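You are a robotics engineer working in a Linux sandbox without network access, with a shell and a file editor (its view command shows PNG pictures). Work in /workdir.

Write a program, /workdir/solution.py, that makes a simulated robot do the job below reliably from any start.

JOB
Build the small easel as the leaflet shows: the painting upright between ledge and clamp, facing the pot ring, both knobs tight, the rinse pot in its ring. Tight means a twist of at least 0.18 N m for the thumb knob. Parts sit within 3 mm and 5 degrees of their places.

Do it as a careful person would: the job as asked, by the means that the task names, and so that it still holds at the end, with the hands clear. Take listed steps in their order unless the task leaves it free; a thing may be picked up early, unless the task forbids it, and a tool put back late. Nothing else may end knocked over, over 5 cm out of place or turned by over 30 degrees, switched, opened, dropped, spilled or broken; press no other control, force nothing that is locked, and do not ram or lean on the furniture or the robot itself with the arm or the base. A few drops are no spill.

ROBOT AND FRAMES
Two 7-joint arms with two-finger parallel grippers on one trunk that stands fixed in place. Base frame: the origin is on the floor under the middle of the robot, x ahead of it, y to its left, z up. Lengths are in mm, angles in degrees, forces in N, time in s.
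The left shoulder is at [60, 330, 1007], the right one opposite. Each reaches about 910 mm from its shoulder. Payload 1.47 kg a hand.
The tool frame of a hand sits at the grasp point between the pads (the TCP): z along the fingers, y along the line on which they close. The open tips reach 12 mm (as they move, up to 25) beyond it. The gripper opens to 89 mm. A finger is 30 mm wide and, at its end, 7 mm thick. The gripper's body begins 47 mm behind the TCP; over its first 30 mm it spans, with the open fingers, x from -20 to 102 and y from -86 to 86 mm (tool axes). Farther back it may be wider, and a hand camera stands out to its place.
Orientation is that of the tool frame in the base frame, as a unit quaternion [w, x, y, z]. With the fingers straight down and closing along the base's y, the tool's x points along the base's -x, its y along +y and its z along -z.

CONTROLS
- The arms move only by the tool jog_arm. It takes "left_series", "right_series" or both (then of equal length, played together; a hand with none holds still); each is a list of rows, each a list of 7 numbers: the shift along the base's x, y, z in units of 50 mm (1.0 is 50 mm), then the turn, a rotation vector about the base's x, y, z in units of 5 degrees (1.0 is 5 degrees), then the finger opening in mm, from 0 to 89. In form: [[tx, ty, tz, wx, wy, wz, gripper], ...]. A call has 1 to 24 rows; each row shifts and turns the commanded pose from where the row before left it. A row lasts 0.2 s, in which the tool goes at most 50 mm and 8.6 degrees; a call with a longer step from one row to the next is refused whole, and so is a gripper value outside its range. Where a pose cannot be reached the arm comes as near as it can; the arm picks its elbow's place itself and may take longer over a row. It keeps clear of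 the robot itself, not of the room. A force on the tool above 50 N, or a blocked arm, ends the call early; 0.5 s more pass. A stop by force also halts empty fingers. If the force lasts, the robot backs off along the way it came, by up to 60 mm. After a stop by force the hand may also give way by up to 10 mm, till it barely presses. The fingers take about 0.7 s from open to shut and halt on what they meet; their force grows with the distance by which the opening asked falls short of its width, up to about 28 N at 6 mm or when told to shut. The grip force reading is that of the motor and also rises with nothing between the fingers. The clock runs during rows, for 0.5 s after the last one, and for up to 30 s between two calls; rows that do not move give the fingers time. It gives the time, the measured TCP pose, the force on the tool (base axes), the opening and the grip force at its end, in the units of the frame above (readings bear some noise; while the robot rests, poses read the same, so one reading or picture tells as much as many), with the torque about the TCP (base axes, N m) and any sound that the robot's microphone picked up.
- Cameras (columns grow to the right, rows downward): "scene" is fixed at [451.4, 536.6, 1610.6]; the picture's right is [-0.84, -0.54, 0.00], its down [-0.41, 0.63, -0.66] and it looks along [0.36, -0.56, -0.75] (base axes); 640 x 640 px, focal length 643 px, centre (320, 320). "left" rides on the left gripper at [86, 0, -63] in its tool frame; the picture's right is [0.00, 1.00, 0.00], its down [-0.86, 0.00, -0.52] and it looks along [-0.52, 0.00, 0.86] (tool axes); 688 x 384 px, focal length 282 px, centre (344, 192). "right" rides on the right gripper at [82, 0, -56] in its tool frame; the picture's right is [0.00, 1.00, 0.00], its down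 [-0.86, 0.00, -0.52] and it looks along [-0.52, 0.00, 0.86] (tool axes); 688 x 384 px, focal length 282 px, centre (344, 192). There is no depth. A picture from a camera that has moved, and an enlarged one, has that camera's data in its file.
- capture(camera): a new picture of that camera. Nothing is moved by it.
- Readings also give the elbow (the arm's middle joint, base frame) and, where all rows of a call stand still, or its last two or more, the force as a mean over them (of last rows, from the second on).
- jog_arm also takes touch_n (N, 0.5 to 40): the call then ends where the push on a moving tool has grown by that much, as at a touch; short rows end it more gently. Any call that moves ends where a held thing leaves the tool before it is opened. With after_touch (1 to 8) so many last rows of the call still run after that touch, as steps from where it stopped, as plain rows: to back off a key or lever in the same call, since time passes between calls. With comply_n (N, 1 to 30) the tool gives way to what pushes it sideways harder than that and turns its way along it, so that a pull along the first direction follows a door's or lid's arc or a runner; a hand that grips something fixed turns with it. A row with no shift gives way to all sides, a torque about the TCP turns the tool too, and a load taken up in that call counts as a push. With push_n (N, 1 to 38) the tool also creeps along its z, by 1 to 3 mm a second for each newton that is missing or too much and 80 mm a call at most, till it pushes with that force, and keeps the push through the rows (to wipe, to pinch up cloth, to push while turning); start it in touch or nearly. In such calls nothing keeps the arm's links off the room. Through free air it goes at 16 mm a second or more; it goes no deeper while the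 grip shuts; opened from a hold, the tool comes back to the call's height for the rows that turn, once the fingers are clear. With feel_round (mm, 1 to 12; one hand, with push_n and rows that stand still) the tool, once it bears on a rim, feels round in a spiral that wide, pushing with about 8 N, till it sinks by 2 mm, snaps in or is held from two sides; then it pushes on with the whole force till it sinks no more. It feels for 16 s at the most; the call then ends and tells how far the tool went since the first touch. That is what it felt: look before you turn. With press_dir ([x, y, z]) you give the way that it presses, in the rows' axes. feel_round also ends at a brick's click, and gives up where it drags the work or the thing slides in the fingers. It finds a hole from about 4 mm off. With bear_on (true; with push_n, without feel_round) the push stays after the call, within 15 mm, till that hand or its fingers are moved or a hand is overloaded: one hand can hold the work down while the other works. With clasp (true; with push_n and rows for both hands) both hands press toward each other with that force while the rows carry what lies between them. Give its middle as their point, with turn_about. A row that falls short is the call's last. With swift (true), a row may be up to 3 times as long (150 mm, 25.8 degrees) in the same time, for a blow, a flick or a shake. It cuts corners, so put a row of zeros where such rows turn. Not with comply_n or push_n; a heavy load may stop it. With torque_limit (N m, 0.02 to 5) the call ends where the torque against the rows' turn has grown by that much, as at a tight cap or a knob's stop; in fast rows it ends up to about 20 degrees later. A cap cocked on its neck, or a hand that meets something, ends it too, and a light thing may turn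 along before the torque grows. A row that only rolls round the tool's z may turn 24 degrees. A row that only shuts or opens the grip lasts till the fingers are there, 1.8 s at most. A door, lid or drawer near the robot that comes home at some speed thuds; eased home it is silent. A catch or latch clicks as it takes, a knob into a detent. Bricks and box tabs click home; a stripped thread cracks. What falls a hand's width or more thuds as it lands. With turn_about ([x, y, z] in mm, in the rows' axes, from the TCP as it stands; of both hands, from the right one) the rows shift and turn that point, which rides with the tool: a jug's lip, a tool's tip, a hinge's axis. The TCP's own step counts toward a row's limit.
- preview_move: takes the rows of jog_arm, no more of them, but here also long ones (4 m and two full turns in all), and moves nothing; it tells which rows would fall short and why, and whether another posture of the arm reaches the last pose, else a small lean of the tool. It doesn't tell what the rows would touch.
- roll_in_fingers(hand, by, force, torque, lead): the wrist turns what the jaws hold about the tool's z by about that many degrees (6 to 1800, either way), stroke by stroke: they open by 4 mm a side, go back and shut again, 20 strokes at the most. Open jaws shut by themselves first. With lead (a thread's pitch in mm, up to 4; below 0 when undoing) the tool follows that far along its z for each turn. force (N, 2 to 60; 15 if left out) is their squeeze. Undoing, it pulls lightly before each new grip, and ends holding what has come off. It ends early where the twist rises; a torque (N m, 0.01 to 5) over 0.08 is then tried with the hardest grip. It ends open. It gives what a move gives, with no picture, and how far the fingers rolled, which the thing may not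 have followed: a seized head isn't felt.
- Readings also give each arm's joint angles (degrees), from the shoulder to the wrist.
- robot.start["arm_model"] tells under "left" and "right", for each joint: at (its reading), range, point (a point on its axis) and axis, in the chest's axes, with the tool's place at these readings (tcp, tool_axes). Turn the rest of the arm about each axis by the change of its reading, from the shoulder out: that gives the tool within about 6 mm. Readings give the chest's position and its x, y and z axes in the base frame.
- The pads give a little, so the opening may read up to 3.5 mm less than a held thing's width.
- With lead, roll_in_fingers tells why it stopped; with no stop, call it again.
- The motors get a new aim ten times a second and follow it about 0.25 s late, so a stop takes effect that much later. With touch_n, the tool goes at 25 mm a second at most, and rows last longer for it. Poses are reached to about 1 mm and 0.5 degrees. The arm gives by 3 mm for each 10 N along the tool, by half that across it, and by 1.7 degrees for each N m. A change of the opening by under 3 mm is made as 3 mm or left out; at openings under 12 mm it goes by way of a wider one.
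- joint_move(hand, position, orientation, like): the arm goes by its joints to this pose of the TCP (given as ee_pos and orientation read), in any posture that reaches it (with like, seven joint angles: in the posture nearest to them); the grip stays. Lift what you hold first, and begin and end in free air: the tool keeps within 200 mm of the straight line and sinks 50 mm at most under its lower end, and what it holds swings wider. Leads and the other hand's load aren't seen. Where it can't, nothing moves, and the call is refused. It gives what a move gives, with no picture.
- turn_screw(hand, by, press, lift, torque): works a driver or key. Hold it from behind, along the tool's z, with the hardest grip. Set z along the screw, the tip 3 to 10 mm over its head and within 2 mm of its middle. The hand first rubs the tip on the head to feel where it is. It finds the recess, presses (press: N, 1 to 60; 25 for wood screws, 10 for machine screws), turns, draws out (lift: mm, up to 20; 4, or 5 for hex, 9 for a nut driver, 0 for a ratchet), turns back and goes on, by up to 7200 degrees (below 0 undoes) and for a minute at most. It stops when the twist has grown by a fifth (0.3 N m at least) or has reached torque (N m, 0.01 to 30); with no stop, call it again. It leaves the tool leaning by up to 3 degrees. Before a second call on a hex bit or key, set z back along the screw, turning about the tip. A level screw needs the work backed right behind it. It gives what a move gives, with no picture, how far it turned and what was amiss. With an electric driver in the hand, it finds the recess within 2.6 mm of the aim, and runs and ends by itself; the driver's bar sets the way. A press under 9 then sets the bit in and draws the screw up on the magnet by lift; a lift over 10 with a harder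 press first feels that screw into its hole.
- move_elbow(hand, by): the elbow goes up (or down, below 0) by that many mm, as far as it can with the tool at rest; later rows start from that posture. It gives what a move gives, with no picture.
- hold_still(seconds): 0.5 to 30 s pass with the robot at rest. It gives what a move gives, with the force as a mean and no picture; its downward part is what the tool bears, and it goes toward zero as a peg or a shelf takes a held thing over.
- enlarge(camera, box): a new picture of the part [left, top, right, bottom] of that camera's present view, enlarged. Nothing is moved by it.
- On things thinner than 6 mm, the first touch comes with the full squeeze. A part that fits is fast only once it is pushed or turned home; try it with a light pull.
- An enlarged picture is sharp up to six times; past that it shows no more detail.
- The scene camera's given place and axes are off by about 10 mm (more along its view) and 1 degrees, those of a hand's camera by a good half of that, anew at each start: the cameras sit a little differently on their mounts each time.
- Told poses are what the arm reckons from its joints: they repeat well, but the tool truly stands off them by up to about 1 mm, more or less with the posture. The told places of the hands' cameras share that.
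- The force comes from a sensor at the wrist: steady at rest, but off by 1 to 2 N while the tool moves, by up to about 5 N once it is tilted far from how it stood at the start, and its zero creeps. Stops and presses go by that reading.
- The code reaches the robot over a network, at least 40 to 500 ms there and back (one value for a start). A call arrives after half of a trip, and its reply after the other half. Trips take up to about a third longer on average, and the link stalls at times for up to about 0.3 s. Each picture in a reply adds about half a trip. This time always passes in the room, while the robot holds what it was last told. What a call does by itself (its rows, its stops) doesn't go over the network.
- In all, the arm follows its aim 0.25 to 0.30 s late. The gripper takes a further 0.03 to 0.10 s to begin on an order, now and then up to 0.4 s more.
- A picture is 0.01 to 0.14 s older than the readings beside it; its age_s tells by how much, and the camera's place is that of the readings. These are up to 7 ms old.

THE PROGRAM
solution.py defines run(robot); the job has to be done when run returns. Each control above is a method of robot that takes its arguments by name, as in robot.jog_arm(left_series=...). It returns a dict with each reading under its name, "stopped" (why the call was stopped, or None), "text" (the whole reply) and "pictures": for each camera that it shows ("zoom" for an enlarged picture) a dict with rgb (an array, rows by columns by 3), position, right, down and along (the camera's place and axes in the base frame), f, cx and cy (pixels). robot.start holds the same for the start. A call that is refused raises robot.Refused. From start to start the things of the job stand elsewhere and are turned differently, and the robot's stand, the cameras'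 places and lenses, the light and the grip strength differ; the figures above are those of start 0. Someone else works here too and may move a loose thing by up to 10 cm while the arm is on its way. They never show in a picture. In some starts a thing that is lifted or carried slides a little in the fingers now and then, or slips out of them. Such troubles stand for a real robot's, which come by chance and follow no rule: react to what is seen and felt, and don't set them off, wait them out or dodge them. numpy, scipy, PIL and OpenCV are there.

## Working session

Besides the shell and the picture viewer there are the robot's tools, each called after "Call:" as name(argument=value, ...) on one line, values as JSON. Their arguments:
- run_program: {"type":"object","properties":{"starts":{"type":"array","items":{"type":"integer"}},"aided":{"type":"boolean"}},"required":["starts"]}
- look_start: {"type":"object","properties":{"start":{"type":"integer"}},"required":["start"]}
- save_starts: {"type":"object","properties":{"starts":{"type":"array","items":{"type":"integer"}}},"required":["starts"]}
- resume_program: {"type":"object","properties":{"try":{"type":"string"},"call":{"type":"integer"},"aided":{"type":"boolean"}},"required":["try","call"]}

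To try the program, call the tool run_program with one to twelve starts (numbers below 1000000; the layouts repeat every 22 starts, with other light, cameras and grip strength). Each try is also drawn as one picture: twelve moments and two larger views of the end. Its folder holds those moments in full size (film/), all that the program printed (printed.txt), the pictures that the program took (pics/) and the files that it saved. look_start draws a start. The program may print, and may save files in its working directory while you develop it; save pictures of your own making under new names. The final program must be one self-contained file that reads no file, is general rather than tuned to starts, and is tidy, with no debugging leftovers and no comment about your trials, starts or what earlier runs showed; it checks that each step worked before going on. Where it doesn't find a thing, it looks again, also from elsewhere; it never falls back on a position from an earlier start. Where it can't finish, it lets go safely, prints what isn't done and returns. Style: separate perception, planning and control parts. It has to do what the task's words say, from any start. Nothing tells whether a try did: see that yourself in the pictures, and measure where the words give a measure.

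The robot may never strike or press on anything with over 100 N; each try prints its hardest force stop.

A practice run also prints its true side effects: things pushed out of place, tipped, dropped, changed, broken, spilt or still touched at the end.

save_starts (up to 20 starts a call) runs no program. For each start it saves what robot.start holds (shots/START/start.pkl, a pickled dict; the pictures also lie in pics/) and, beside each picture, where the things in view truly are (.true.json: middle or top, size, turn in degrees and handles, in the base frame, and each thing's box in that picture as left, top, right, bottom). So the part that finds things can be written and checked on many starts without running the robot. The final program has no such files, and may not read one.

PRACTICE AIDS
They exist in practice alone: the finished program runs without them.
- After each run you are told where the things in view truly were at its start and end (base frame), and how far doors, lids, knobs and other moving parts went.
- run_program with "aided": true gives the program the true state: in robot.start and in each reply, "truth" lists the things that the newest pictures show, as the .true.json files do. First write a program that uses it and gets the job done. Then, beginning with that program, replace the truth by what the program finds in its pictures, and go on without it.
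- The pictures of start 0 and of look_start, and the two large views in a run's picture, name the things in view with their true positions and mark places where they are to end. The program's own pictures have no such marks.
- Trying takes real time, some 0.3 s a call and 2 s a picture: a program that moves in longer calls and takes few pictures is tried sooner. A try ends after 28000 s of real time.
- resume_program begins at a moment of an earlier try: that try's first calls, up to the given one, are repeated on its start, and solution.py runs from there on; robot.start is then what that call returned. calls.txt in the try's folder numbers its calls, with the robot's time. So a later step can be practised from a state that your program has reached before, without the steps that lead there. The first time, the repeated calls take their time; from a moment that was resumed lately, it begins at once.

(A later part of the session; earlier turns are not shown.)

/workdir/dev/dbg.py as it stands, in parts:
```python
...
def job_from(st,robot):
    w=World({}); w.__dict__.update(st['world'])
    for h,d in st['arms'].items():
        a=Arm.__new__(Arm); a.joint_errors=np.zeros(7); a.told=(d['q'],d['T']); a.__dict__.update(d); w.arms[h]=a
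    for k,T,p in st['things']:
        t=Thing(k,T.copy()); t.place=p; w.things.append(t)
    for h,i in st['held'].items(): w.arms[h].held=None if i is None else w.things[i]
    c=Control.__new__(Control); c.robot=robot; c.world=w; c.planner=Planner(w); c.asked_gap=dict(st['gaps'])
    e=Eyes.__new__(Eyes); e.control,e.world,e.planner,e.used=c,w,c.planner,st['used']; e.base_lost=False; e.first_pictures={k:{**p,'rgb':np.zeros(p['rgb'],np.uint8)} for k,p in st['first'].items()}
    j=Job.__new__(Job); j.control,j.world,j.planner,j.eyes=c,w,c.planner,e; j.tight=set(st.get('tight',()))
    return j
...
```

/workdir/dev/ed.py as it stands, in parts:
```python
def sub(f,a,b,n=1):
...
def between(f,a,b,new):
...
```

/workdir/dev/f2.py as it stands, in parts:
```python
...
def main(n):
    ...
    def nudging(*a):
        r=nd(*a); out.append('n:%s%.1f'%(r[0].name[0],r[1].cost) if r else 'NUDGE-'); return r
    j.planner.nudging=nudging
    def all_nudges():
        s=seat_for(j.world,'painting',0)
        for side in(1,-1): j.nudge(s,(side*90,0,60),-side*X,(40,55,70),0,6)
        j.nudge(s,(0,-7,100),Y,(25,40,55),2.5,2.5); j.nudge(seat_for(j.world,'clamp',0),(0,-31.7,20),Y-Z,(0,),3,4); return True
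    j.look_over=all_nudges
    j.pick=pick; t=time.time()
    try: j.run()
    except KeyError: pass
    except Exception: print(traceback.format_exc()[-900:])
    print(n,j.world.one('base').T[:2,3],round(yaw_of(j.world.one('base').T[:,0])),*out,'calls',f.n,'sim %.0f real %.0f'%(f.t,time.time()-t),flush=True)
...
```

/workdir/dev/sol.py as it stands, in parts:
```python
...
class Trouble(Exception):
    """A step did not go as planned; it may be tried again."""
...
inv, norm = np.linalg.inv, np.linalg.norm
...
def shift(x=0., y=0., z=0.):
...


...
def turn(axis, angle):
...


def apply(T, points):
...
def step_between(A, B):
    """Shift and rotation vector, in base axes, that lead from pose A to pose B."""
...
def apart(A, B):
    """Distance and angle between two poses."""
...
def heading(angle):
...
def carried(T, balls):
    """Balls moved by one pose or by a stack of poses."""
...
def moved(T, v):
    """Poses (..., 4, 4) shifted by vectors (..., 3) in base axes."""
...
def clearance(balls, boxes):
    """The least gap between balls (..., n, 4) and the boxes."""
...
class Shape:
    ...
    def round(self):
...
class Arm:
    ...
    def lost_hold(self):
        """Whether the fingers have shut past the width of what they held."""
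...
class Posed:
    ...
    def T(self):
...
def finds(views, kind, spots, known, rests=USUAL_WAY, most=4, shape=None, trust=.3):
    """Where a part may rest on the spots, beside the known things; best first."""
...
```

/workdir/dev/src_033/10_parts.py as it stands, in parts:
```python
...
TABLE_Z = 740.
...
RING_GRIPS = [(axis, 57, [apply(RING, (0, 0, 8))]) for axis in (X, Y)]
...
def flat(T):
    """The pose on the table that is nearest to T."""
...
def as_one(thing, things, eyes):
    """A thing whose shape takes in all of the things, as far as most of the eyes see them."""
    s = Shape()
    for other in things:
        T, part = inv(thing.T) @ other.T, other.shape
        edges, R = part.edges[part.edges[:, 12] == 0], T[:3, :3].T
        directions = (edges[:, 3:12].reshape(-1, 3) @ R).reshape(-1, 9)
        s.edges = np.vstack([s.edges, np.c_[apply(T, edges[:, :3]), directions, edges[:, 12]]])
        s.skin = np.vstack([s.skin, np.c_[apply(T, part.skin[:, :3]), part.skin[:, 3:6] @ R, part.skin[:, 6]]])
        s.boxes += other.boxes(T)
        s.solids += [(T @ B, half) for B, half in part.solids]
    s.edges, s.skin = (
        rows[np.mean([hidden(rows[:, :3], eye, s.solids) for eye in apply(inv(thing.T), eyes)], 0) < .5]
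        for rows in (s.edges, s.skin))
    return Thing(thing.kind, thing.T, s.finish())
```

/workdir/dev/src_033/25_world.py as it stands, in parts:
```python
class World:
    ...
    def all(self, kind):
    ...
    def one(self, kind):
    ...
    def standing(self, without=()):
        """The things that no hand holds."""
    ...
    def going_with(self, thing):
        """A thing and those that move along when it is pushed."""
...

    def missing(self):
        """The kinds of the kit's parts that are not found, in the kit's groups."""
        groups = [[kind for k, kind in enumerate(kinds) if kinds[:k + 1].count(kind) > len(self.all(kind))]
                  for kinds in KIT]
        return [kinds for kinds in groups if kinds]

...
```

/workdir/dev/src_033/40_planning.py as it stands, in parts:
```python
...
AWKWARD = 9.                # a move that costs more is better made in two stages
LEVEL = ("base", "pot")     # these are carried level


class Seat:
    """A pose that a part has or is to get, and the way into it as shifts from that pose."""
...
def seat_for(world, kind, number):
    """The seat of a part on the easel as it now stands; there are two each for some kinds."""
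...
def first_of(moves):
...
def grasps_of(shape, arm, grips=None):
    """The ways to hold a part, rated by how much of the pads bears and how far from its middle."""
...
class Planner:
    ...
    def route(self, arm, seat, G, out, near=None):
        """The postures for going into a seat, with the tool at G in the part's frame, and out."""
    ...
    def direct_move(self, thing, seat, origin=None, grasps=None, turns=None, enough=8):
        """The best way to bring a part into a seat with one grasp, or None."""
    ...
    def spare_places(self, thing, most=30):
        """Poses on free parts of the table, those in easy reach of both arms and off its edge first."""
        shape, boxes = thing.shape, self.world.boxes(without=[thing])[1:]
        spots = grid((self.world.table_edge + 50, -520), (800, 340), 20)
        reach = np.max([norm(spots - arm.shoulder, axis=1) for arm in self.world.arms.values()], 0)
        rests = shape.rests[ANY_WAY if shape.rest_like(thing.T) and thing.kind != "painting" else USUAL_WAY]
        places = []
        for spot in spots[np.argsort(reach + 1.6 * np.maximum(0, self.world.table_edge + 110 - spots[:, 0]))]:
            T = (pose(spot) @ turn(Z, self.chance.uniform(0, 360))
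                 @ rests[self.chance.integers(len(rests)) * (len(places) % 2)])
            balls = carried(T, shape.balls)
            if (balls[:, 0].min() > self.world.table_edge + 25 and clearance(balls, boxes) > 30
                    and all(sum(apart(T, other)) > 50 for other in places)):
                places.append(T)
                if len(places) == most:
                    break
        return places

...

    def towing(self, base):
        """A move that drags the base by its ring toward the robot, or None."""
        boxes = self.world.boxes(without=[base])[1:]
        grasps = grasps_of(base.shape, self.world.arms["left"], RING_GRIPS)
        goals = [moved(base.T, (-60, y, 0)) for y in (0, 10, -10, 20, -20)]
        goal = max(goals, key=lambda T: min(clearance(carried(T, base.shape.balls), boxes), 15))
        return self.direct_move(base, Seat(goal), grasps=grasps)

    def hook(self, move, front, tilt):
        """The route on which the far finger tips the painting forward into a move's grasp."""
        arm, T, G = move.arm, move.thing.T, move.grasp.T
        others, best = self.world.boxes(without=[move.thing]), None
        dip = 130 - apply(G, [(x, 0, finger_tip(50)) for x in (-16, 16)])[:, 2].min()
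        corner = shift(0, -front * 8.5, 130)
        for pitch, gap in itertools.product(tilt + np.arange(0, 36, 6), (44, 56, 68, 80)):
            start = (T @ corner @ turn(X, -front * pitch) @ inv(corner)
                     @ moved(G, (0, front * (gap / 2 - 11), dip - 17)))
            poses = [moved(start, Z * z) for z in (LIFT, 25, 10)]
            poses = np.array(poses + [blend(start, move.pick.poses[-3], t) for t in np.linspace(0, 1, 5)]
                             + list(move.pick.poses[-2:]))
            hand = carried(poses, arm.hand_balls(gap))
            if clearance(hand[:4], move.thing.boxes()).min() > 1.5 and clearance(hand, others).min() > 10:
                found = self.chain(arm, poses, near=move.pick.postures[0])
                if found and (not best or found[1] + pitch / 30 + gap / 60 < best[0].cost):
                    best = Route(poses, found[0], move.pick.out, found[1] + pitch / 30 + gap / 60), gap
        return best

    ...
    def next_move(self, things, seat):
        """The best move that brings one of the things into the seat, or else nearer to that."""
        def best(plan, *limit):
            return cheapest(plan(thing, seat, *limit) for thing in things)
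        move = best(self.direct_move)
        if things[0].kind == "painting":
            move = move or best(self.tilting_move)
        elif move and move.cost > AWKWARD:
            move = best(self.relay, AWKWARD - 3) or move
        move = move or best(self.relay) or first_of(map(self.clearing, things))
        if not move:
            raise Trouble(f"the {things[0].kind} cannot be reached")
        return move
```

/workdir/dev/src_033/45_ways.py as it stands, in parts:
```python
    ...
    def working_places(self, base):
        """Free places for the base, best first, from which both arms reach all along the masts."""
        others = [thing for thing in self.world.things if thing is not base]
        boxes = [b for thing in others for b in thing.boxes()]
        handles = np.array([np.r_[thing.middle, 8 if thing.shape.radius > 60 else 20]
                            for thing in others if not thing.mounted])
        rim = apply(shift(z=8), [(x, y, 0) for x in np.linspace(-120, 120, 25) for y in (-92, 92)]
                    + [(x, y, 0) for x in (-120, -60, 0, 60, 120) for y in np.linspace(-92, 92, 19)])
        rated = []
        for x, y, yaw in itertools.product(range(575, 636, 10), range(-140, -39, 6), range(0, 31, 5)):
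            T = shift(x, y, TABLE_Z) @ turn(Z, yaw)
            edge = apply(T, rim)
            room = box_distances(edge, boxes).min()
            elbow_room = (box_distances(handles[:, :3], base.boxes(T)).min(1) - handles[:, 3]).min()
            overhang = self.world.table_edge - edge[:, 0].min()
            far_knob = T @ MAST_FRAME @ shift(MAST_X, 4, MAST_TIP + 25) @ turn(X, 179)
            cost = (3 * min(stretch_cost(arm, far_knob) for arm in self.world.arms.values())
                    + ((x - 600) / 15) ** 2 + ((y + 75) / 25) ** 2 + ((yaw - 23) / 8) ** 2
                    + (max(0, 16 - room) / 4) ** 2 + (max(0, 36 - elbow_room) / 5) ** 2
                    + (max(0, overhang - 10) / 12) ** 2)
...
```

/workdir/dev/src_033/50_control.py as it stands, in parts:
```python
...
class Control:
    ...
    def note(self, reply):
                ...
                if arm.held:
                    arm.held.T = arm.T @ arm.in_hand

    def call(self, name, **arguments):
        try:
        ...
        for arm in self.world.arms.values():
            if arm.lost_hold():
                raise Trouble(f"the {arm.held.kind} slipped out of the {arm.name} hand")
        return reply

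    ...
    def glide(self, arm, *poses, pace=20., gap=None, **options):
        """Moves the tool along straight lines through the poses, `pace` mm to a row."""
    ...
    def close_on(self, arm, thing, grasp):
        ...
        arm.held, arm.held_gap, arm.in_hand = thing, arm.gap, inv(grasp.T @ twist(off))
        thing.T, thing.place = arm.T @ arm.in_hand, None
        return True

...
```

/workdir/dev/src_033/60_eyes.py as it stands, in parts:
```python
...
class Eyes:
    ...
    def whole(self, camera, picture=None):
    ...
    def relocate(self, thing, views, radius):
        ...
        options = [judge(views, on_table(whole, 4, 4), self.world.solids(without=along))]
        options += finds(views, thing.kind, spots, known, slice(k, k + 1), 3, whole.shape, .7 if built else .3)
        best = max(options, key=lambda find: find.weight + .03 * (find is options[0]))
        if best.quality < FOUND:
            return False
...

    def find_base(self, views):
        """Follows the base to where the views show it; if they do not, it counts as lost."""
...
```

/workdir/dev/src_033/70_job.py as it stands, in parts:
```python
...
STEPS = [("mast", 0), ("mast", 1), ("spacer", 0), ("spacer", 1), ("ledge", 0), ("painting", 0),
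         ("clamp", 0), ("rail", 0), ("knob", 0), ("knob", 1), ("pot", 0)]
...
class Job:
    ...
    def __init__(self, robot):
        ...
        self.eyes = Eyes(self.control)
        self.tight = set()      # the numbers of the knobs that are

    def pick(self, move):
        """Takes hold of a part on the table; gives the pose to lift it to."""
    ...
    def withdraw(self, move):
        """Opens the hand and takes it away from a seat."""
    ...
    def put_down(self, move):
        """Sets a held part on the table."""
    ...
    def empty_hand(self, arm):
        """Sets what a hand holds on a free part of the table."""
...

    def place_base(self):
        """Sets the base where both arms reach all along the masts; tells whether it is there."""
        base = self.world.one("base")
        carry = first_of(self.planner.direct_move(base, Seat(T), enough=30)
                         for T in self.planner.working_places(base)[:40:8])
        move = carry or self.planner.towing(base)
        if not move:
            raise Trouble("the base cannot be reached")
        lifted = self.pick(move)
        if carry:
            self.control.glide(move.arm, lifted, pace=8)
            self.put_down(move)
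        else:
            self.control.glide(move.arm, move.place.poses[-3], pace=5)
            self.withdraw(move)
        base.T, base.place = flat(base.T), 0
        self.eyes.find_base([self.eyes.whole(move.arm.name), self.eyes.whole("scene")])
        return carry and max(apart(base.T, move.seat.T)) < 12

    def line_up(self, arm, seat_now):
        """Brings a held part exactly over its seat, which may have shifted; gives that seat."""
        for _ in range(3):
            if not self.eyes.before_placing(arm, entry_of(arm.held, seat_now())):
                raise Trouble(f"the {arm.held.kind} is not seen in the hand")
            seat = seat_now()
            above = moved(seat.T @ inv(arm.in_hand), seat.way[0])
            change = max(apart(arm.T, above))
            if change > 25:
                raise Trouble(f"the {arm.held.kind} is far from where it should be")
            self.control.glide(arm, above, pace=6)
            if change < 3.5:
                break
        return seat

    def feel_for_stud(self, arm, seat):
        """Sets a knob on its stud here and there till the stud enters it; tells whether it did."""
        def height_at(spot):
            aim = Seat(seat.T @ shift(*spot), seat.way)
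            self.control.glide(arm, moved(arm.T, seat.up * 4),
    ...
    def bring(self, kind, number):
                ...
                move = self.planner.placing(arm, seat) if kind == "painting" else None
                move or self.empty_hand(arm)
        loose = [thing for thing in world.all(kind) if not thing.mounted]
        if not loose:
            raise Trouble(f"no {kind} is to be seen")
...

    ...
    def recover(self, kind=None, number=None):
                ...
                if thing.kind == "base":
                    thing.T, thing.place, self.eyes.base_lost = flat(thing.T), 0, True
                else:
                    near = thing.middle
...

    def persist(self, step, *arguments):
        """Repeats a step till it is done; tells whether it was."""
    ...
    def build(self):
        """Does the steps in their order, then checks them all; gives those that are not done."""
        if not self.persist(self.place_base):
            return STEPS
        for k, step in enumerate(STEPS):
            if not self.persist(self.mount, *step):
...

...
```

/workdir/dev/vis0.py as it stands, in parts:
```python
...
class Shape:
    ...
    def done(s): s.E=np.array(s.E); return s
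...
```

Call:
run_program(starts=[87,88,89,90,91,92,93,94])

```text
start 87: the program ran to its end; ended at 949 s after 430 calls; force stops 0; side effects: none; picture: runs/034_start87/film.png
truly, at the start (base frame, mm): easel base middle [694.0, -113.0, 769.0], turned -82.0 degrees; easel mast middle [628.0, 84.0, 748.0], turned -101.0 degrees; spacer block middle [594.0, 233.0, 753.0], turned -80.0 degrees; easel mast middle [653.0, -297.0, 748.0], turned -93.0 degrees; spacer block middle [665.0, 315.0, 753.0], turned -100.0 degrees; canvas ledge middle [670.0, 159.0, 750.0], turned -1.0 degrees; balloon painting middle [789.0, -453.0, 813.0], turned -92.0 degrees; canvas clamp middle [625.0, -361.0, 750.0], turned -4.0 degrees; head rail middle [581.0, -463.0, 747.0], turned -21.0 degrees; rinse pot middle [755.0, 245.0, 765.0], turned -70.0 degrees; thumb knob middle [656.0, 228.0, 749.0], turned -84.0 degrees; thumb knob middle [729.0, 331.0, 749.0], turned -67.0 degrees; canvas stand middle [789.0, -453.0, 760.0], turned -92.0 degrees
truly, at the end (base frame, mm): easel base middle [606.0, -86.0, 769.0], turned 25.0 degrees; easel mast middle [639.0, -24.0, 889.0], turned -65.0 degrees; spacer block middle [646.0, -39.0, 807.0], turned -65.0 degrees; easel mast middle [539.0, -70.0, 889.0], turned 25.0 degrees; spacer block middle [546.0, -85.0, 807.0], turned -65.0 degrees; canvas ledge middle [597.0, -64.0, 832.0], turned 25.0 degrees; balloon painting middle [596.0, -60.0, 901.0], turned 25.0 degrees; canvas clamp middle [585.0, -40.0, 966.0], turned 25.0 degrees; head rail middle [579.0, -28.0, 1002.0], turned 25.0 degrees; rinse pot middle [694.0, -106.0, 781.0], turned 0.0 degrees; thumb knob middle [528.0, -48.0, 1017.0], turned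 -164.0 degrees; thumb knob middle [628.0, -2.0, 1017.0], turned -158.0 degrees; canvas stand middle [786.0, -453.0, 760.0], turned -92.0 degrees
The easel is built.

start 88: the program ran to its end; ended at 1092 s after 462 calls; force stops 0; side effects: none; picture: runs/034_start88/film.png
truly, at the start (base frame, mm): easel base middle [721.0, -96.0, 769.0], turned -83.0 degrees; easel mast middle [709.0, 83.0, 748.0], turned -94.0 degrees; spacer block middle [592.0, 213.0, 753.0], turned -94.0 degrees; easel mast middle [659.0, -267.0, 748.0], turned -91.0 degrees; spacer block middle [527.0, 209.0, 753.0], turned -88.0 degrees; canvas ledge middle [670.0, 155.0, 750.0], turned 0.0 degrees; balloon painting middle [929.0, -385.0, 813.0], turned -110.0 degrees; canvas clamp middle [645.0, -334.0, 750.0], turned 5.0 degrees; head rail middle [700.0, -462.0, 747.0], turned 2.0 degrees; rinse pot middle [741.0, 288.0, 765.0], turned -65.0 degrees; thumb knob middle [716.0, 224.0, 749.0], turned -81.0 degrees; thumb knob middle [645.0, 235.0, 749.0], turned -103.0 degrees
truly, at the end (base frame, mm): easel base middle [605.0, -81.0, 769.0], turned 25.0 degrees; easel mast middle [538.0, -66.0, 889.0], turned -155.0 degrees; spacer block middle [544.0, -80.0, 807.0], turned -66.0 degrees; easel mast middle [637.0, -20.0, 889.0], turned 25.0 degrees; spacer block middle [644.0, -34.0, 807.0], turned -65.0 degrees; canvas ledge middle [596.0, -60.0, 832.0], turned 25.0 degrees; balloon painting middle [595.0, -56.0, 901.0], turned 25.0 degrees; canvas clamp middle [584.0, -35.0, 966.0], turned 25.0 degrees; head rail middle [578.0, -23.0, 1002.0], turned 25.0 degrees; rinse pot middle [692.0, -102.0, 781.0], turned 6.0 degrees; thumb knob middle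 [527.0, -43.0, 1017.0], turned 178.0 degrees; thumb knob middle [627.0, 2.0, 1017.0], turned 168.0 degrees
The easel is built.

start 89: the program ran to its end; ended at 1142 s after 509 calls; force stops 0; side effects: none; picture: runs/034_start89/film.png
truly, at the start (base frame, mm): easel base middle [655.0, -98.0, 769.0], turned -89.0 degrees; easel mast middle [685.0, 58.0, 748.0], turned -92.0 degrees; spacer block middle [596.0, 206.0, 753.0], turned -72.0 degrees; easel mast middle [748.0, -259.0, 748.0], turned -88.0 degrees; spacer block middle [651.0, 308.0, 753.0], turned -78.0 degrees; canvas ledge middle [756.0, 143.0, 750.0], turned 9.0 degrees; balloon painting middle [818.0, -434.0, 813.0], turned -100.0 degrees; canvas clamp middle [663.0, -362.0, 750.0], turned 9.0 degrees; head rail middle [662.0, -456.0, 747.0], turned -18.0 degrees; rinse pot middle [731.0, 254.0, 765.0], turned -86.0 degrees; thumb knob middle [568.0, 134.0, 749.0], turned -87.0 degrees; thumb knob middle [797.0, 255.0, 749.0], turned -56.0 degrees
truly, at the end (base frame, mm): easel base middle [604.0, -116.0, 769.0], turned 30.0 degrees; easel mast middle [630.0, -52.0, 889.0], turned -60.0 degrees; spacer block middle [543.0, -121.0, 807.0], turned -150.0 degrees; easel mast middle [535.0, -107.0, 889.0], turned 30.0 degrees; spacer block middle [639.0, -66.0, 807.0], turned -60.0 degrees; canvas ledge middle [592.0, -96.0, 832.0], turned 30.0 degrees; balloon painting middle [590.0, -92.0, 901.0], turned 30.0 degrees; canvas clamp middle [578.0, -73.0, 966.0], turned 30.0 degrees; head rail middle [571.0, -60.0, 1002.0], turned 30.0 degrees; rinse pot middle [692.0, -129.0, 781.0], turned -22.0 degrees; thumb knob middle [618.0, -31.0, 1017.0], turned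 -163.0 degrees; thumb knob middle [523.0, -85.0, 1017.0], turned 148.0 degrees; canvas stand middle [812.0, -433.0, 760.0], turned -100.0 degrees
Trouble: the clamp slipped out of the right hand
The easel is built.

start 90: the program ran to its end; ended at 976 s after 452 calls; force stops 0; side effects: none; picture: runs/034_start90/film.png
truly, at the start (base frame, mm): easel base middle [684.0, -106.0, 769.0], turned -78.0 degrees; easel mast middle [684.0, 71.0, 748.0], turned -98.0 degrees; spacer block middle [527.0, 168.0, 753.0], turned -111.0 degrees; easel mast middle [770.0, -277.0, 748.0], turned -90.0 degrees; spacer block middle [571.0, 307.0, 753.0], turned -101.0 degrees; canvas ledge middle [699.0, 148.0, 750.0], turned -3.0 degrees; balloon painting middle [837.0, -478.0, 813.0], turned -125.0 degrees; canvas clamp middle [638.0, -347.0, 750.0], turned 11.0 degrees; head rail middle [638.0, -471.0, 747.0], turned -21.0 degrees; rinse pot middle [762.0, 235.0, 765.0], turned -117.0 degrees; thumb knob middle [650.0, 217.0, 749.0], turned -93.0 degrees; thumb knob middle [654.0, 306.0, 749.0], turned -55.0 degrees
truly, at the end (base frame, mm): easel base middle [603.0, -107.0, 769.0], turned 30.0 degrees; easel mast middle [630.0, -44.0, 889.0], turned -60.0 degrees; spacer block middle [542.0, -112.0, 807.0], turned -150.0 degrees; easel mast middle [535.0, -99.0, 889.0], turned 29.0 degrees; spacer block middle [638.0, -57.0, 807.0], turned -60.0 degrees; canvas ledge middle [592.0, -87.0, 832.0], turned 30.0 degrees; balloon painting middle [590.0, -85.0, 901.0], turned 30.0 degrees; canvas clamp middle [579.0, -65.0, 967.0], turned 30.0 degrees; head rail middle [571.0, -53.0, 1002.0], turned 30.0 degrees; rinse pot middle [691.0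, -120.0, 781.0], turned -35.0 degrees; thumb knob middle [523.0, -78.0, 1018.0], turned 166.0 degrees; thumb knob middle [618.0, -23.0, 1018.0], turned -156.0 degrees; canvas stand middle [831.0, -474.0, 760.0], turned -124.0 degrees
The easel is built.

start 91: the program ran to its end; ended at 1085 s after 454 calls; force stops 0; side effects: none; picture: runs/034_start91/film.png
truly, at the start (base frame, mm): easel base middle [673.0, -122.0, 769.0], turned -85.0 degrees; easel mast middle [633.0, 58.0, 748.0], turned -90.0 degrees; spacer block middle [511.0, 206.0, 753.0], turned -95.0 degrees; easel mast middle [744.0, -275.0, 748.0], turned -90.0 degrees; spacer block middle [572.0, 252.0, 753.0], turned -92.0 degrees; canvas ledge middle [661.0, 153.0, 750.0], turned -5.0 degrees; balloon painting middle [817.0, -425.0, 813.0], turned -102.0 degrees; canvas clamp middle [598.0, -364.0, 750.0], turned 4.0 degrees; head rail middle [654.0, -464.0, 747.0], turned -29.0 degrees; rinse pot middle [739.0, 277.0, 765.0], turned -63.0 degrees; thumb knob middle [653.0, 234.0, 749.0], turned -99.0 degrees; thumb knob middle [672.0, 298.0, 749.0], turned -75.0 degrees; canvas stand middle [817.0, -425.0, 760.0], turned -102.0 degrees
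truly, at the end (base frame, mm): easel base middle [605.0, -104.0, 769.0], turned 24.0 degrees; easel mast middle [637.0, -43.0, 889.0], turned -66.0 degrees; spacer block middle [544.0, -103.0, 807.0], turned -156.0 degrees; easel mast middle [538.0, -88.0, 889.0], turned 24.0 degrees; spacer block middle [644.0, -58.0, 807.0], turned -66.0 degrees; canvas ledge middle [595.0, -83.0, 832.0], turned 24.0 degrees; balloon painting middle [594.0, -79.0, 901.0], turned 24.0 degrees; canvas clamp middle [584.0, -59.0, 966.0], turned 24.0 degrees; head rail middle [578.0, -46.0, 1002.0], turned 25.0 degrees; rinse pot middle [692.0, -125.0, 781.0], turned 6.0 degrees; thumb knob middle [627.0, -21.0, 1017.0], turned 172.0 degrees; thumb knob middle [528.0, -66.0, 1017.0], turned -143.0 degrees; canvas stand middle [813.0, -423.0, 760.0], turned -101.0 degrees
Trouble: the rail could not be gripped
Trouble: the rail is not where it was
The easel is built.

start 92: the program ran to its end; ended at 995 s after 474 calls; force stops 0; side effects: none; picture: runs/034_start92/film.png
truly, at the start (base frame, mm): easel base middle [655.0, -106.0, 769.0], turned -85.0 degrees; easel mast middle [670.0, 60.0, 748.0], turned -88.0 degrees; spacer block middle [542.0, 228.0, 753.0], turned -96.0 degrees; easel mast middle [702.0, -277.0, 748.0], turned -93.0 degrees; spacer block middle [645.0, 298.0, 753.0], turned -106.0 degrees; canvas ledge middle [699.0, 144.0, 750.0], turned -8.0 degrees; balloon painting middle [897.0, -445.0, 813.0], turned -71.0 degrees; canvas clamp middle [741.0, -353.0, 750.0], turned -10.0 degrees; head rail middle [626.0, -452.0, 747.0], turned 24.0 degrees; rinse pot middle [737.0, 242.0, 765.0], turned -66.0 degrees; thumb knob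 middle [645.0, 227.0, 749.0], turned -96.0 degrees; thumb knob middle [768.0, 319.0, 749.0], turned -98.0 degrees
truly, at the end (base frame, mm): easel base middle [606.0, -105.0, 769.0], turned 20.0 degrees; easel mast middle [540.0, -84.0, 889.0], turned 19.0 degrees; spacer block middle [545.0, -99.0, 807.0], turned -160.0 degrees; easel mast middle [643.0, -47.0, 889.0], turned 20.0 degrees; spacer block middle [649.0, -62.0, 807.0], turned -70.0 degrees; canvas ledge middle [598.0, -83.0, 832.0], turned 20.0 degrees; balloon painting middle [597.0, -79.0, 901.0], turned 19.0 degrees; canvas clamp middle [589.0, -58.0, 966.0], turned 19.0 degrees; head rail middle [583.0, -45.0, 1001.0], turned 19.0 degrees; rinse pot middle [691.0, -134.0, 781.0], turned 12.0 degrees; thumb knob middle [635.0, -24.0, 1017.0], turned -163.0 degrees; thumb knob middle [531.0, -61.0, 1017.0], turned -163.0 degrees
Trouble: the rail slipped out of the right hand
The easel is built.

start 93: the program ran to its end; ended at 575 s after 269 calls; force stops 0; side effects: none; picture: runs/034_start93/film.png
truly, at the start (base frame, mm): easel base middle [686.0, -101.0, 769.0], turned -109.0 degrees; easel mast middle [699.0, 71.0, 748.0], turned -92.0 degrees; spacer block middle [597.0, 236.0, 753.0], turned -93.0 degrees; easel mast middle [666.0, -288.0, 748.0], turned -81.0 degrees; spacer block middle [564.0, 295.0, 753.0], turned -57.0 degrees; canvas ledge middle [647.0, 141.0, 750.0], turned 3.0 degrees; balloon painting middle [786.0, -478.0, 813.0], turned -93.0 degrees; canvas clamp middle [602.0, -359.0, 750.0], turned -2.0 degrees; head rail middle [641.0, -453.0, 747.0], turned -18.0 degrees; rinse pot middle [769.0, 274.0, 765.0], turned -60.0 degrees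; thumb knob middle [655.0, 215.0, 749.0], turned -101.0 degrees; thumb knob middle [654.0, 310.0, 749.0], turned -101.0 degrees
truly, at the end (base frame, mm): easel base middle [667.0, -142.0, 769.0], turned 28.0 degrees; easel mast middle [696.0, -80.0, 889.0], turned -152.0 degrees; spacer block middle [703.0, -94.0, 807.0], turned -62.0 degrees; easel mast middle [599.0, -131.0, 889.0], turned 28.0 degrees; spacer block middle [606.0, -145.0, 807.0], turned -152.0 degrees; canvas ledge middle [657.0, -122.0, 832.0], turned 28.0 degrees; balloon painting middle [654.0, -119.0, 901.0], turned 28.0 degrees; canvas clamp middle [644.0, -98.0, 966.0], turned 28.0 degrees; head rail middle [637.0, -86.0, 1002.0], turned 28.0 degrees; rinse pot middle [769.0, 274.0, 765.0], turned -60.0 degrees; thumb knob middle [655.0, 215.0, 749.0], turned -101.0 degrees; thumb knob middle [654.0, 310.0, 749.0], turned -101.0 degrees; canvas stand middle [783.0, -478.0, 760.0], turned -93.0 degrees
Trouble: the mast is far from where it should be
Trouble: the knob cannot be reached
Trouble: the knob cannot be reached
Trouble: the knob cannot be reached
Trouble: the knob cannot be reached
Trouble: the knob cannot be reached
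Trouble: the knob cannot be reached
Trouble: the knob cannot be reached
Trouble: the knob cannot be reached
Not done: knob, knob, pot

start 94: the program ran to its end; ended at 1006 s after 491 calls; force stops 0; side effects: none; picture: runs/034_start94/film.png
truly, at the start (base frame, mm): easel base middle [662.0, -101.0, 769.0], turned -87.0 degrees; easel mast middle [728.0, 61.0, 748.0], turned -94.0 degrees; spacer block middle [629.0, 219.0, 753.0], turned -124.0 degrees; easel mast middle [656.0, -252.0, 748.0], turned -90.0 degrees; spacer block middle [542.0, 308.0, 753.0], turned -114.0 degrees; canvas ledge middle [749.0, 140.0, 750.0], turned -8.0 degrees; balloon painting middle [809.0, -478.0, 813.0], turned -69.0 degrees; canvas clamp middle [616.0, -357.0, 750.0], turned 8.0 degrees; head rail middle [624.0, -476.0, 747.0], turned 21.0 degrees; rinse pot middle [731.0, 279.0, 765.0], turned -74.0 degrees; thumb knob middle [562.0, 117.0, 749.0], turned -118.0 degrees; thumb knob middle [769.0, 214.0, 749.0], turned -87.0 degrees
truly, at the end (base frame, mm): easel base middle [605.0, -92.0, 769.0], turned 25.0 degrees; easel mast middle [537.0, -77.0, 889.0], turned 24.0 degrees; spacer block middle [544.0, -91.0, 807.0], turned -65.0 degrees; easel mast middle [637.0, -31.0, 889.0], turned 24.0 degrees; spacer block middle [644.0, -45.0, 807.0], turned -65.0 degrees; canvas ledge middle [595.0, -71.0, 832.0], turned 25.0 degrees; balloon painting middle [594.0, -67.0, 901.0], turned 25.0 degrees; canvas clamp middle [584.0, -46.0, 967.0], turned 25.0 degrees; head rail middle [578.0, -34.0, 1002.0], turned 25.0 degrees; rinse pot middle [692.0, -112.0, 781.0], turned 19.0 degrees; thumb knob middle [627.0, -9.0, 1017.0], turned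 170.0 degrees; thumb knob middle [527.0, -54.0, 1017.0], turned -136.0 degrees; canvas stand middle [809.0, -478.0, 760.0], turned -69.0 degrees
Trouble: the mast could not be gripped
Trouble: the mast lies elsewhere
The easel is built.
```

```bash
cd /workdir/runs; grep -E "^(#|!!|==|END|  REF)" 034_start93/log.txt | cut -c1-220 | sed -n '14,75p'
```

```text
#    spacer [596.3 237.1 752.6]
#    knob [653.2 310.7 748.7]
#    spacer [563.6 296.1 752.7]
#    knob [654.6 216.1 748.7] cpu 62.5
== place_base call 30 t=58
# before_pick base [ 686.7 -100.3  768.8] cpu 1.1
# between_fingers True bas:0.89/117 cpu 0.0
# lower height -0.1 lateral [-0.3 -0.6] cpu 0.0
# place_base True base [604.7 -92.8 768.9] cpu 3.3
== mount mast 0 call 45 t=117
# next_move left [697.9  72.3 747.7] cost 2.5 table False hook None toolz [0.13, -0.0, -0.99] -> [0.85, 0.52, 0.13] cpu 1.0
# find_stud mast [698.4  72.8 747.7] cpu 0.1
# before_pick mast [698.4  72.8 747.7] cpu 1.5
# between_fingers True mas:0.99/36 cpu 0.0
# find_stud mast [625.  -18.1 950.4] cpu 0.1
# before_placing mast [625.  -18.1 950.4] | mas:0.31/43 cpu 0.7
!! Trouble: the mast is far from where it should be 
== recover mast 0 call 64 t=148
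== find_missing None call 64 t=148
# find_missing [] cpu 0.0
== mount mast 0 call 64 t=148
# lower height -0.3 lateral [ 0.  -0.2] cpu 0.0
# next_move left [652.  40. 748.] cost 2.4 table False hook None toolz [0.13, -0.01, -0.99] -> [0.47, -0.88, 0.06] cpu 0.8
# find_stud mast [652.3  42.1 748. ] cpu 0.1
# before_pick mast [652.3  42.1 748. ] cpu 1.1
# between_fingers True mas:1.00/38 cpu 0.0
# find_stud mast [690.9 -68.9 949.8] cpu 0.1
# before_placing mast [690.9 -68.9 949.8] | mas:0.30/29 cpu 0.8
# lower height -0.1 lateral [1.5 0.6] cpu 0.0
# work_down -0.08716060724716267 cpu 0.0
# after_placing True mast [696.6 -79.1 889.1] | bas:0.96/433 mas:0.90/227 | 0  cpu 0.1
== mount mast 1 call 96 t=209
# next_move right [ 665.1 -287.5  747.9] cost 2.1 table False hook None toolz [-0.13, -0.02, -0.99] -> [-0.44, 0.84, -0.31] cpu 0.4
# find_stud mast [ 664.7 -287.2  748.1] cpu 0.1
# before_pick mast [ 664.7 -287.2  748.1] cpu 1.0
# between_fingers True mas:0.97/36 cpu 0.0
# find_stud mast [ 594.1 -119.3  950.4] cpu 0.1
# before_placing mast [ 594.1 -119.3  950.4] | mas:0.16/43 cpu 0.8
# lower height 0.7 lateral [ 0.5 -0.3] cpu 0.0
# work_down 0.6510618172967771 cpu 0.0
# after_placing True mast [ 598.8 -130.4  889. ] | bas:0.98/436 mas:0.90/281 mas:0.88/231 | 0  cpu 0.2
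== mount spacer 0 call 123 t=254
# next_move left [596.3 237.1 752.6] cost 1.8 table False hook None toolz [-0.06, -0.61, -0.79] -> [0.35, -0.66, -0.67] cpu 0.8
# before_pick spacer [596.2 237.2 752.5] cpu 0.9
# between_fingers True spa:1.00/34 cpu 0.0
# before_placing spacer [ 682.3  -51.7 1052.2] | bas:0.96/57 mas:0.85/167 mas:0.82/175 spa:0.82/69 cpu 0.8
# lower height 1.5 lateral [ 0.2 -0.9] cpu 0.0
# work_down 1.5048898869620606 cpu 0.0
# after_placing True spacer [703.4 -92.8 806.6] | bas:0.93/332 mas:0.88/146 mas:0.95/144 spa:0.89/212 | 0  cpu 0.2
== mount spacer 1 call 146 t=302
# next_move right [563.6 296.1 752.7] cost 1.9 table False hook None toolz [0.5, 0.35, -0.79] -> [0.35, -0.66, -0.67] cpu 0.4
# before_pick spacer [564.8 295.8 752.5] cpu 0.8
# between_fingers True spa:1.00/34 cpu 0.0
# before_placing spacer [ 584.3 -101.9 1051.7] | bas:0.95/111 mas:0.86/271 mas:0.83/204 spa:1.00/41 spa:0.75/43 cpu 0.6
# lower height 1.4 lateral [ 0.1 -0.6] cpu 0.0
# work_down 1.4047442804103447 cpu 0.0
# after_placing True spacer [ 606.3 -144.4  806.9] | bas:0.95/302 mas:0.92/153 mas:0.94/139 spa:0.76/153 spa:0.85/149 | 0  cpu 0.2
== mount ledge 0 call 171 t=356
# next_move left [646.4 142.4 750.1] cost 5.5 table False hook None toolz [0.38, 0.03, -0.92] -> [0.42, 0.03, -0.91] cpu 0.6
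# before_pick ledge [646.3 142.2 749.7] cpu 1.1
# between_fingers True led:0.93/161 cpu 0.0
# before_placing ledge [ 636.8  -84.9 1050.4] | bas:0.94/451 mas:0.88/209 mas:0.85/234 spa:0.91/176 spa:0.99/137 led:0.86/352 cpu 1.1
```

```bash
cd /workdir/runs; for d in 034_start89 034_start92; do echo "=== $d"; grep -B6 -A22 -m1 "slipped" $d/log.txt | grep -v -E "capture|enlarge" | cut -c1-210; done
```

```text
=== 034_start89
  226 jog_a r (4, [-0.2, 0.3, -54.8, -0.0, 0.2, -0.2, 73.0]) touch_n=8   t=397 p [662.3, -362.1, 766.7] F [-0.4, -0.2, -0.3] g 73.2  
# between_fingers True cla:0.91/115 cpu 0.0
  228 jog_a r (1, [0.0, 0.0, 0.0, 0.0, 0.0, 0.0, 0.0])   t=400 p [662.5, -362.2, 767.0] F [0.2, -0.3, -0.5] g 50.8  
  229 jog_a r (6, [-0.1, -0.4, 54.2, 0.1, -0.2, 0.2, 0.0])   t=402 p [662.4, -362.4, 820.6] F [-0.5, -0.1, -1.0] g 50.8  
  230 joint r [21. 19. -1. 73. -7. 88. -2.] dq13 t=403 p [645.2, -232.1, 947.4] F [-0.5, -0.7, -11.8] g 0.0 STOP stopped (right hand): the held thing left the tool; the commanded pose is now the measured one ['
!! Trouble: the clamp slipped out of the right hand 
== recover clamp 0 call 230 t=403
  231 jog_a r (1, [0.0, 0.0, 0.0, 0.0, 0.0, 0.0, 64.8])   t=406 p [654.5, -230.6, 1017.0] F [0.1, -0.1, -0.2] g 64.4  
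  232 joint l [ 50. -13.  34. 130. -78.  76. 118.] dq1 t=408 p [310.0, -72.2, 1126.4] F [-0.9, 1.7, 0.3] g 66.4  
  234 joint r [ -15.    7.  -17.  111.   72.  105. -122.] dq4 t=411 p [529.9, -325.8, 1117.2] F [0.2, 0.0, -0.4] g 64.4  
# find_on_easel clamp 0 None cpu 2.9
== find_missing [ 645.3 -233.7  930.3] call 236 t=411
  237 joint l [ 38.   8.  21. 113. -48.  36.  73.] dq0 t=416 p [425.7, -157.3, 1010.4] F [-0.3, 0.3, 1.0] g 66.4  
  239 joint r [ -27.   25.    4.   97.   39.   73. -120.] dq1 t=419 p [609.4, -416.8, 920.4] F [0.2, -0.1, -0.2] g 64.4  
# find_missing [] cpu 4.8
== mount clamp 0 call 241 t=419
# next_move right [ 676.8 -238.6  750.5] cost 1.3 table False hook None toolz [0.0, 0.0, -1.0] -> [0.09, -0.17, -0.98] cpu 0.2
  242 joint l [ 55. -12.  25. 130. -82.  74. 118.] dq1 t=426 p [339.9, -68.0, 1126.4] F [-0.3, 1.7, -0.5] g 66.4  
  243 joint r [10. 38. -3. 87.  2. 55. -5.] dq1 t=429 p [675.7, -238.1, 822.4] F [0.4, -0.4, -0.1] g 64.4  
  244 jog_a r (1, [0.0, 0.0, 0.0, 0.0, 0.0, 0.0, 73.0])   t=430 p [675.9, -238.5, 821.8] F [0.3, -0.5, 0.0] g 73.2  
=== 034_start92
# before_pick rail [ 626.1 -451.   746.5] cpu 0.9
  251 jog_a r (4, [-0.7, 1.1, -55.0, 0.2, -0.1, -0.3, 48.0]) touch_n=8   t=382 p [607.4, -460.2, 767.3] F [0.6, -0.1, 0.6] g 47.5  
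# between_fingers True rai:0.82/64 cpu 0.0
  253 jog_a r (1, [0.0, 0.0, 0.0, 0.0, 0.0, 0.0, 0.0])   t=383 p [607.6, -460.2, 767.1] F [0.4, 0.0, 0.6] g 25.8  
  254 jog_a r (6, [-0.0, -0.1, 55.1, -0.3, 0.1, 0.4, 0.0])   t=385 p [607.4, -459.8, 809.6] F [0.3, 0.2, 0.2] g 0.0 STOP stopped in row 5 (right hand): the held thing left the tool; the commanded pose is now th
!! Trouble: the rail slipped out of the right hand 
== recover rail 0 call 254 t=385
  255 jog_a r (1, [0.0, 0.0, 0.0, 0.0, 0.0, 0.0, 39.8])   t=386 p [607.2, -459.7, 810.0] F [0.4, 0.1, 0.4] g 39.9  
  256 joint l [-15.  37.  13.  67.  62.  98. -65.] dq1 t=388 p [654.4, 158.8, 1115.2] F [-0.1, -0.2, 0.0] g 66.5  
  258 joint r [-14.  22.   1. 102.  -1.  56. -37.] dq0 t=390 p [607.9, -459.7, 889.9] F [0.1, 0.1, 0.1] g 39.9  
  259 joint r [ 77. -25.   5. 134. -74.  77.  65.] dq3 t=393 p [317.0, 13.8, 1163.3] F [0.3, -0.3, 0.5] g 39.9  
# find_on_easel rail 0 None cpu 1.3
== find_missing [ 625.9 -450.4  788.7] call 261 t=393
  262 joint l [ -7.  39.  51.  54.  20.  73. -42.] dq1 t=396 p [622.5, -50.6, 1214.3] F [-0.2, -0.3, -0.3] g 66.5  
  263 joint l [ 10.  69.  68.  63. -49.  43. -20.] dq3 t=398 p [590.4, -260.4, 934.4] F [-0.2, -0.3, -0.1] g 66.5  
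  265 joint r [ 49. -35.  -4. 138. -59.  70.  60.] dq3 t=400 p [436.7, -200.7, 1134.7] F [0.2, 0.2, 0.5] g 39.9  
  266 joint r [ 38. -32.  -6. 136. -55.  65.  57.] dq1 t=401 p [467.0, -255.0, 1114.9] F [0.3, 0.0, 0.3] g 39.9  
# find_missing [] cpu 3.1
== mount rail 0 call 268 t=401
# next_move right [ 625.4 -452.4  746.6] cost 1.9 table False hook None toolz [0.0, -0.0, -1.0] -> [0.05, -0.18, -0.98] cpu 0.3
  269 joint l [-16.  36.  57.  92.  38.  31. -82.] dq0 t=407 p [633.2, -94.2, 1070.2] F [-0.4, -0.8, 0.1] g 66.5  
  270 joint l [ -38.   25.   46.  105.   70.   60. -117.] dq1 t=408 p [635.8, 112.1, 1047.7] F [-0.3, -0.6, 0.1] g 66.5  
```

```bash
cd /workdir/dev; export OMP_NUM_THREADS=1 OPENBLAS_NUM_THREADS=1; cat > /tmp/e.py <<'E'
from ed import *
sub('25_world.py','''    def missing(self):''','''    def carry(self, thing, T):
        """Gives a thing a new pose; the base takes along what is mounted on it."""
        change = T @ inv(thing.T)
        for other in self.going_with(thing) if thing.kind == "base" else []:
            other.T = change @ other.T
        thing.T = T

    def missing(self):''')
sub('50_control.py','''                    arm.held.T = arm.T @ arm.in_hand
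''','''                    self.world.carry(arm.held, arm.T @ arm.in_hand)
''')
sub('50_control.py','''        thing.T, thing.place = arm.T @ arm.in_hand, None
''','''        self.world.carry(thing, arm.T @ arm.in_hand)
        thing.place = None
''')
between('40_planning.py','    def towing(self, base):','    def hook(','''    def towing(self, base, target):
        """A move that drags the base by its ring, without turning it, a stretch toward a pose; or None."""
        boxes = self.world.boxes(without=self.world.going_with(base))[1:]
        way = (target - base.T)[:3, 3] * [1, 1, 0]
        way *= 65 / max(norm(way), 65)
        goals = [moved(base.T, way + np.cross(Z, way) * aside) for aside in (0, .15, -.15, .3, -.3)]
        goal = Seat(max(goals, key=lambda T: min(clearance(carried(T, base.shape.balls), boxes), 15)))
        grasps = grasps_of(base.shape, self.world.arms["left"], RING_GRIPS)
        move = self.direct_move(base, Seat(base.T), grasps=grasps)
        place = move and self.route(move.arm, goal, move.grasp.T, move.place.out, move.pick.postures[-1])
        return place and move._replace(seat=goal, place=place)

''')
sub('45_ways.py','''        others = [thing for thing in self.world.things if thing is not base]
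        boxes = [b for thing in others for b in thing.boxes()]
        handles = np.array([np.r_[thing.middle, 8 if thing.shape.radius > 60 else 20]
                            for thing in others if not thing.mounted])
''','''        others = self.world.standing(without=self.world.going_with(base))
        boxes = [b for thing in others for b in thing.boxes()]
        handles = np.array([np.r_[thing.middle, 8 if thing.shape.radius > 60 else 20] for thing in others])
''')
between('70_job.py','    def place_base(self):','    def line_up(','''    def place_base(self):
        """Brings the base where both arms reach all along the masts; tells whether it is there.

        It is carried if it is bare and within reach, and else dragged.
        """
        base = self.world.one("base")
        places = self.planner.working_places(base)[:40:8]
        bare = len(self.world.going_with(base)) == 1
        carry = bare and first_of(self.planner.direct_move(base, Seat(T), enough=30) for T in places)
        move = carry or places and self.planner.towing(base, places[0])
        if not move:
            raise Trouble("the base cannot be reached")
        lifted = self.pick(move)
        if carry:
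            self.control.glide(move.arm, lifted, pace=8)
            self.put_down(move)
        else:
            self.control.glide(move.arm, move.place.poses[-3], pace=4)
            self.withdraw(move)
        self.settle_base()
        self.eyes.find_base([self.eyes.whole(move.arm.name), self.eyes.whole("scene")])
        distance, angle = apart(base.T, move.seat.T if carry else places[0])
        return distance < 12 and (angle < 12 or not bare)

    def settle_base(self):
        """Notes that the base has been let go of, and so lies flat on the table."""
        base = self.world.one("base")
        self.world.carry(base, flat(base.T))
        base.place = 0

    def fetch_easel(self):
        """Puts the easel in a working place, unless it is still where it was put."""
        base = self.world.one("base")
        if norm(base.middle - self.easel_spot) > 20:
            self.persist(self.place_base)
            self.easel_spot = base.middle

''')
sub('70_job.py','''        self.tight = set()      # the numbers of the knobs that are
''','''        self.tight = set()      # the numbers of the knobs that are
        self.easel_spot = np.full(3, np.inf)    # where the base was last put
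''')
sub('70_job.py','''        loose = [thing for thing in world.all(kind) if not thing.mounted]
''','''        if not move:
            self.fetch_easel()
            seat = seat_for(world, kind, number)
        loose = [thing for thing in world.all(kind) if not thing.mounted]
''')
sub('70_job.py','''                    thing.T, thing.place, self.eyes.base_lost = flat(thing.T), 0, True
''','''                    self.settle_base()
                    self.eyes.base_lost = True
''')
sub('70_job.py','''            if arm.lost_hold():
                self.control.release''','''            towed = thing and thing.kind == "base" and thing.T[2, 3] < TABLE_Z + 3
            if arm.lost_hold() or towed:
                self.control.release''')
sub('70_job.py','''                self.empty_hand(arm)
                thing.place = 0
''','''                self.empty_hand(arm)
                self.settle_base()
''')
sub('70_job.py','''        if not self.persist(self.place_base):
            return STEPS
''','''        self.fetch_easel()
''')
sub('10_parts.py','''        s.skin = np.vstack([s.skin, np.c_[apply(T, part.skin[:, :3]), part.skin[:, 3:6] @ R, part.skin[:, 6]]])
''','''        skin = np.c_[apply(T, part.skin[:, :3]), part.skin[:, 3:6] @ R, part.skin[:, 6]]
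        s.skin = np.vstack([s.skin, skin])
''')
sub('60_eyes.py','''        options += finds(views, thing.kind, spots, known, slice(k, k + 1), 3, whole.shape, .7 if built else .3)
''','''        options += finds(views, thing.kind, spots, known, slice(k, k + 1), 3, whole.shape,
                         trust=.7 if built else .3)
''')
sub('dbg.py',"j.tight=set(st.get('tight',()))","j.tight=set(st.get('tight',())); j.easel_spot=w.one('base').middle if w.things else np.full(3,np.inf)")
E
PYTHONPATH=. python3 /tmp/e.py; ./build.sh dbg.py; cat fake.py; sed -n '/def recover/,/def persist/p' src/70_job.py
```

```text
2811 ../solution.py
# kinematic stand-in for the robot, for offline checks of plans
from off import *
class Fake:
    class Refused(Exception): pass
    def __init__(s,n):
        s.start=pickle.load(open(f'/workdir/shots/{n}/start.pkl','rb')); s.w=world_of(n); s.t=0; s.n=0
        s.gap={h:89. for h in HANDS}; s.start['truth']=truth(n); s.width={h:0 for h in HANDS}
    def reply(s,**k):
        r=dict(stopped=None,text='',time=s.t,pictures=s.start['pictures'],truth=s.start['truth']); s.n+=1
        for h,a in s.w.arms.items():
            T=a.forward(a.q)[0]; x,y,z,w=Rotation.from_matrix(T[:3,:3]).as_quat()
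            r.update({h+'_ee_pos':T[:3,3],h+'_orientation':[w,x,y,z],h+'_joint angles':a.q.copy(),h+'_finger_gap':max(s.gap[h],s.width[h]),h+'_wrist_force':[0,0,0],h+'_ft_torque':[0,0,0]})
        r.update(k); return r
    def joint_move(s,hand,position,orientation,like):
        a=s.w.arms[hand]; s.t+=1.2+np.abs(a.q-like).max()/70; a.q=np.array(like); return s.reply()
    def jog_arm(s,left_series=None,right_series=None,**k):
        for h,rows in(('left',left_series),('right',right_series)):
            a=s.w.arms[h]
            for r in rows or []:
                T=a.forward(a.q)[0]; G=pose(T[:3,3]+np.array(r[:3])*50,twist(np.r_[0,0,0,np.array(r[3:6])*5])[:3,:3]@T[:3,:3])
                q,ok=a.follow(a.q[None],G); a.q=q[0]; s.gap[h]=r[6]; s.t+=max(.2,norm(r[:3])*2 if 'touch_n' in k else 0)
                if not ok[0]: print('jog falls short',h,a.q)
        s.t+=.6; return s.reply()
    def capture(s,camera): return s.reply()
    def hold_still(s,seconds): s.t+=seconds; return s.reply()
    def recover(self, kind=None, number=None):
        """After a trouble: gets the hands clear, and finds the parts that were lost."""
        near = None
        for arm in self.world.arms.values():
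            thing = arm.held
            towed = thing and thing.kind == "base" and thing.T[2, 3] < TABLE_Z + 3
            if arm.lost_hold() or towed:
                self.control.release(arm, arm.held_gap + OPEN_TO_LEAVE)
                if thing.kind == "base":
                    self.settle_base()
                    self.eyes.base_lost = True
                else:
                    near = thing.middle
                    self.world.things.remove(thing)
            away = self.planner.escape(arm)
            if away is not None:
                self.control.glide(arm, moved(arm.T, away), touch_n=10)
            if arm.held and arm.held.kind == "base":
                self.empty_hand(arm)
                self.settle_base()
        if self.eyes.base_lost:
            self.eyes.find_base(self.eyes.look_about(self.world.one("base").middle))
        if any(kind in kinds for kinds in self.world.missing()) and not self.world.seated(kind, number):
            self.tight.discard(number if kind == "knob" else None)
            self.eyes.find_on_easel(kind, number)
        self.eyes.find_missing(near)

    def persist(self, step, *arguments):
```

```bash
cd /workdir/dev; export OMP_NUM_THREADS=1 OPENBLAS_NUM_THREADS=1; cat > /tmp/e.py <<'E'
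from ed import *
sub('40_planning.py','''LEVEL = ("base", "pot")     # these are carried level
''','''LEVEL = ("base", "pot")     # these are carried level
WORKING_PLACE = shift(600, -75, TABLE_Z) @ turn(Z, 23)      # about here both arms reach the mast tops
''')
sub('40_planning.py','''        shape, boxes = thing.shape, self.world.boxes(without=[thing])[1:]
''','''        shape, boxes = thing.shape, self.world.boxes(without=[thing])[1:]
        if thing.kind != "base":
            boxes += self.world.one("base").boxes(WORKING_PLACE)
''')
sub('45_ways.py','''                    + ((x - 600) / 15) ** 2 + ((y + 75) / 25) ** 2 + ((yaw - 23) / 8) ** 2
''','''                    + ((step_between(WORKING_PLACE, T)[[0, 1, 5]] / (15, 25, 8)) ** 2).sum()
''')
sub('f2.py','''    j.pick=pick; t=time.time()''','''    if 'shift' in os.environ:
        rng=np.random.default_rng(n+int(os.environ['shift'])); k=rng.integers(0,10); mt=j.mount; done=[]
        def mount(*step):
            if step==STEPS[k] and not done:
                done.append(1); b=j.world.one('base'); others=j.world.boxes(without=j.world.going_with(b))[1:]
                for _ in range(500):
                    v=heading(rng.uniform(0,360))*rng.uniform(40,100); T=moved(b.T,v)
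                    if clearance(carried(T,b.shape.balls),others)>5 and T[0,3]>560: j.world.carry(b,T); out.append('SHIFT%s'%v.round()); break
            return mt(*step)
        j.mount=mount
    j.pick=pick; t=time.time()''')
E
PYTHONPATH=. python3 /tmp/e.py; ./build.sh dbg.py; (shift=0 timeout 570 python3 f2.py 0 1 2 3 4 5 6 7 8 9 > /tmp/f2a.txt 2>&1 &); shift=0 timeout 560 python3 f2.py 10 11 12 13 14 15 16 17 18 19 > /tmp/f2b.txt 2>&1; sleep 10; cat /tmp/f2a.txt /tmp/f2b.txt | cut -c1-330
```

```text
2814 ../solution.py
The easel is built.
0 [605. -68.] 25 bas>:l13 mas:l3 mas:r2 spa:l2 spa:l3 led:l5 pai^30:r8 cla:r1 rai:r2 SHIFT[-5. 42.  0.] bas>:r4 kno:l1 J7=-50 kno:l1 J7=-60 [relay pot 4s] pot>:l1[590. 100.] pot:r5 n:l1.2 n:l1.1 n:r0.9 n:r0.9 calls 228 sim 393 real 27
The easel is built.
10 [607.4 -60.9] 20 bas>:r1 mas:r2 mas:r4 spa:l2 spa:l2 led:l5 pai:r6 cla:r1 SHIFT[24. 87.  0.] bas>:r10 rai:r2 kno:l2 J7=-45 kno:l1 J7=-52 [relay pot 4s] pot>:l1[590. 100.] pot:r5 n:l1.3 n:l1.1 n:r0.9 n:r0.9 calls 231 sim 402 real 28
The easel is built.
11 [605. -86.] 25 bas>:l8 mas:r3 SHIFT[48.  9.  0.] bas>:r10 [relay mast 1s] mas>:r5[ 627. -243.] mas:r2 spa:l2 spa:r2 led:l6 pai^30:r8 cla:r1 rai:r2 kno:l2 J7=-52 kno:l1 J7=-60 [relay pot 5s] pot>:l1[590. 100.] pot:r3 n:l1.5 n:l1.1 n:r0.9 n:r0.9 calls 248 sim 433 real 32
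```

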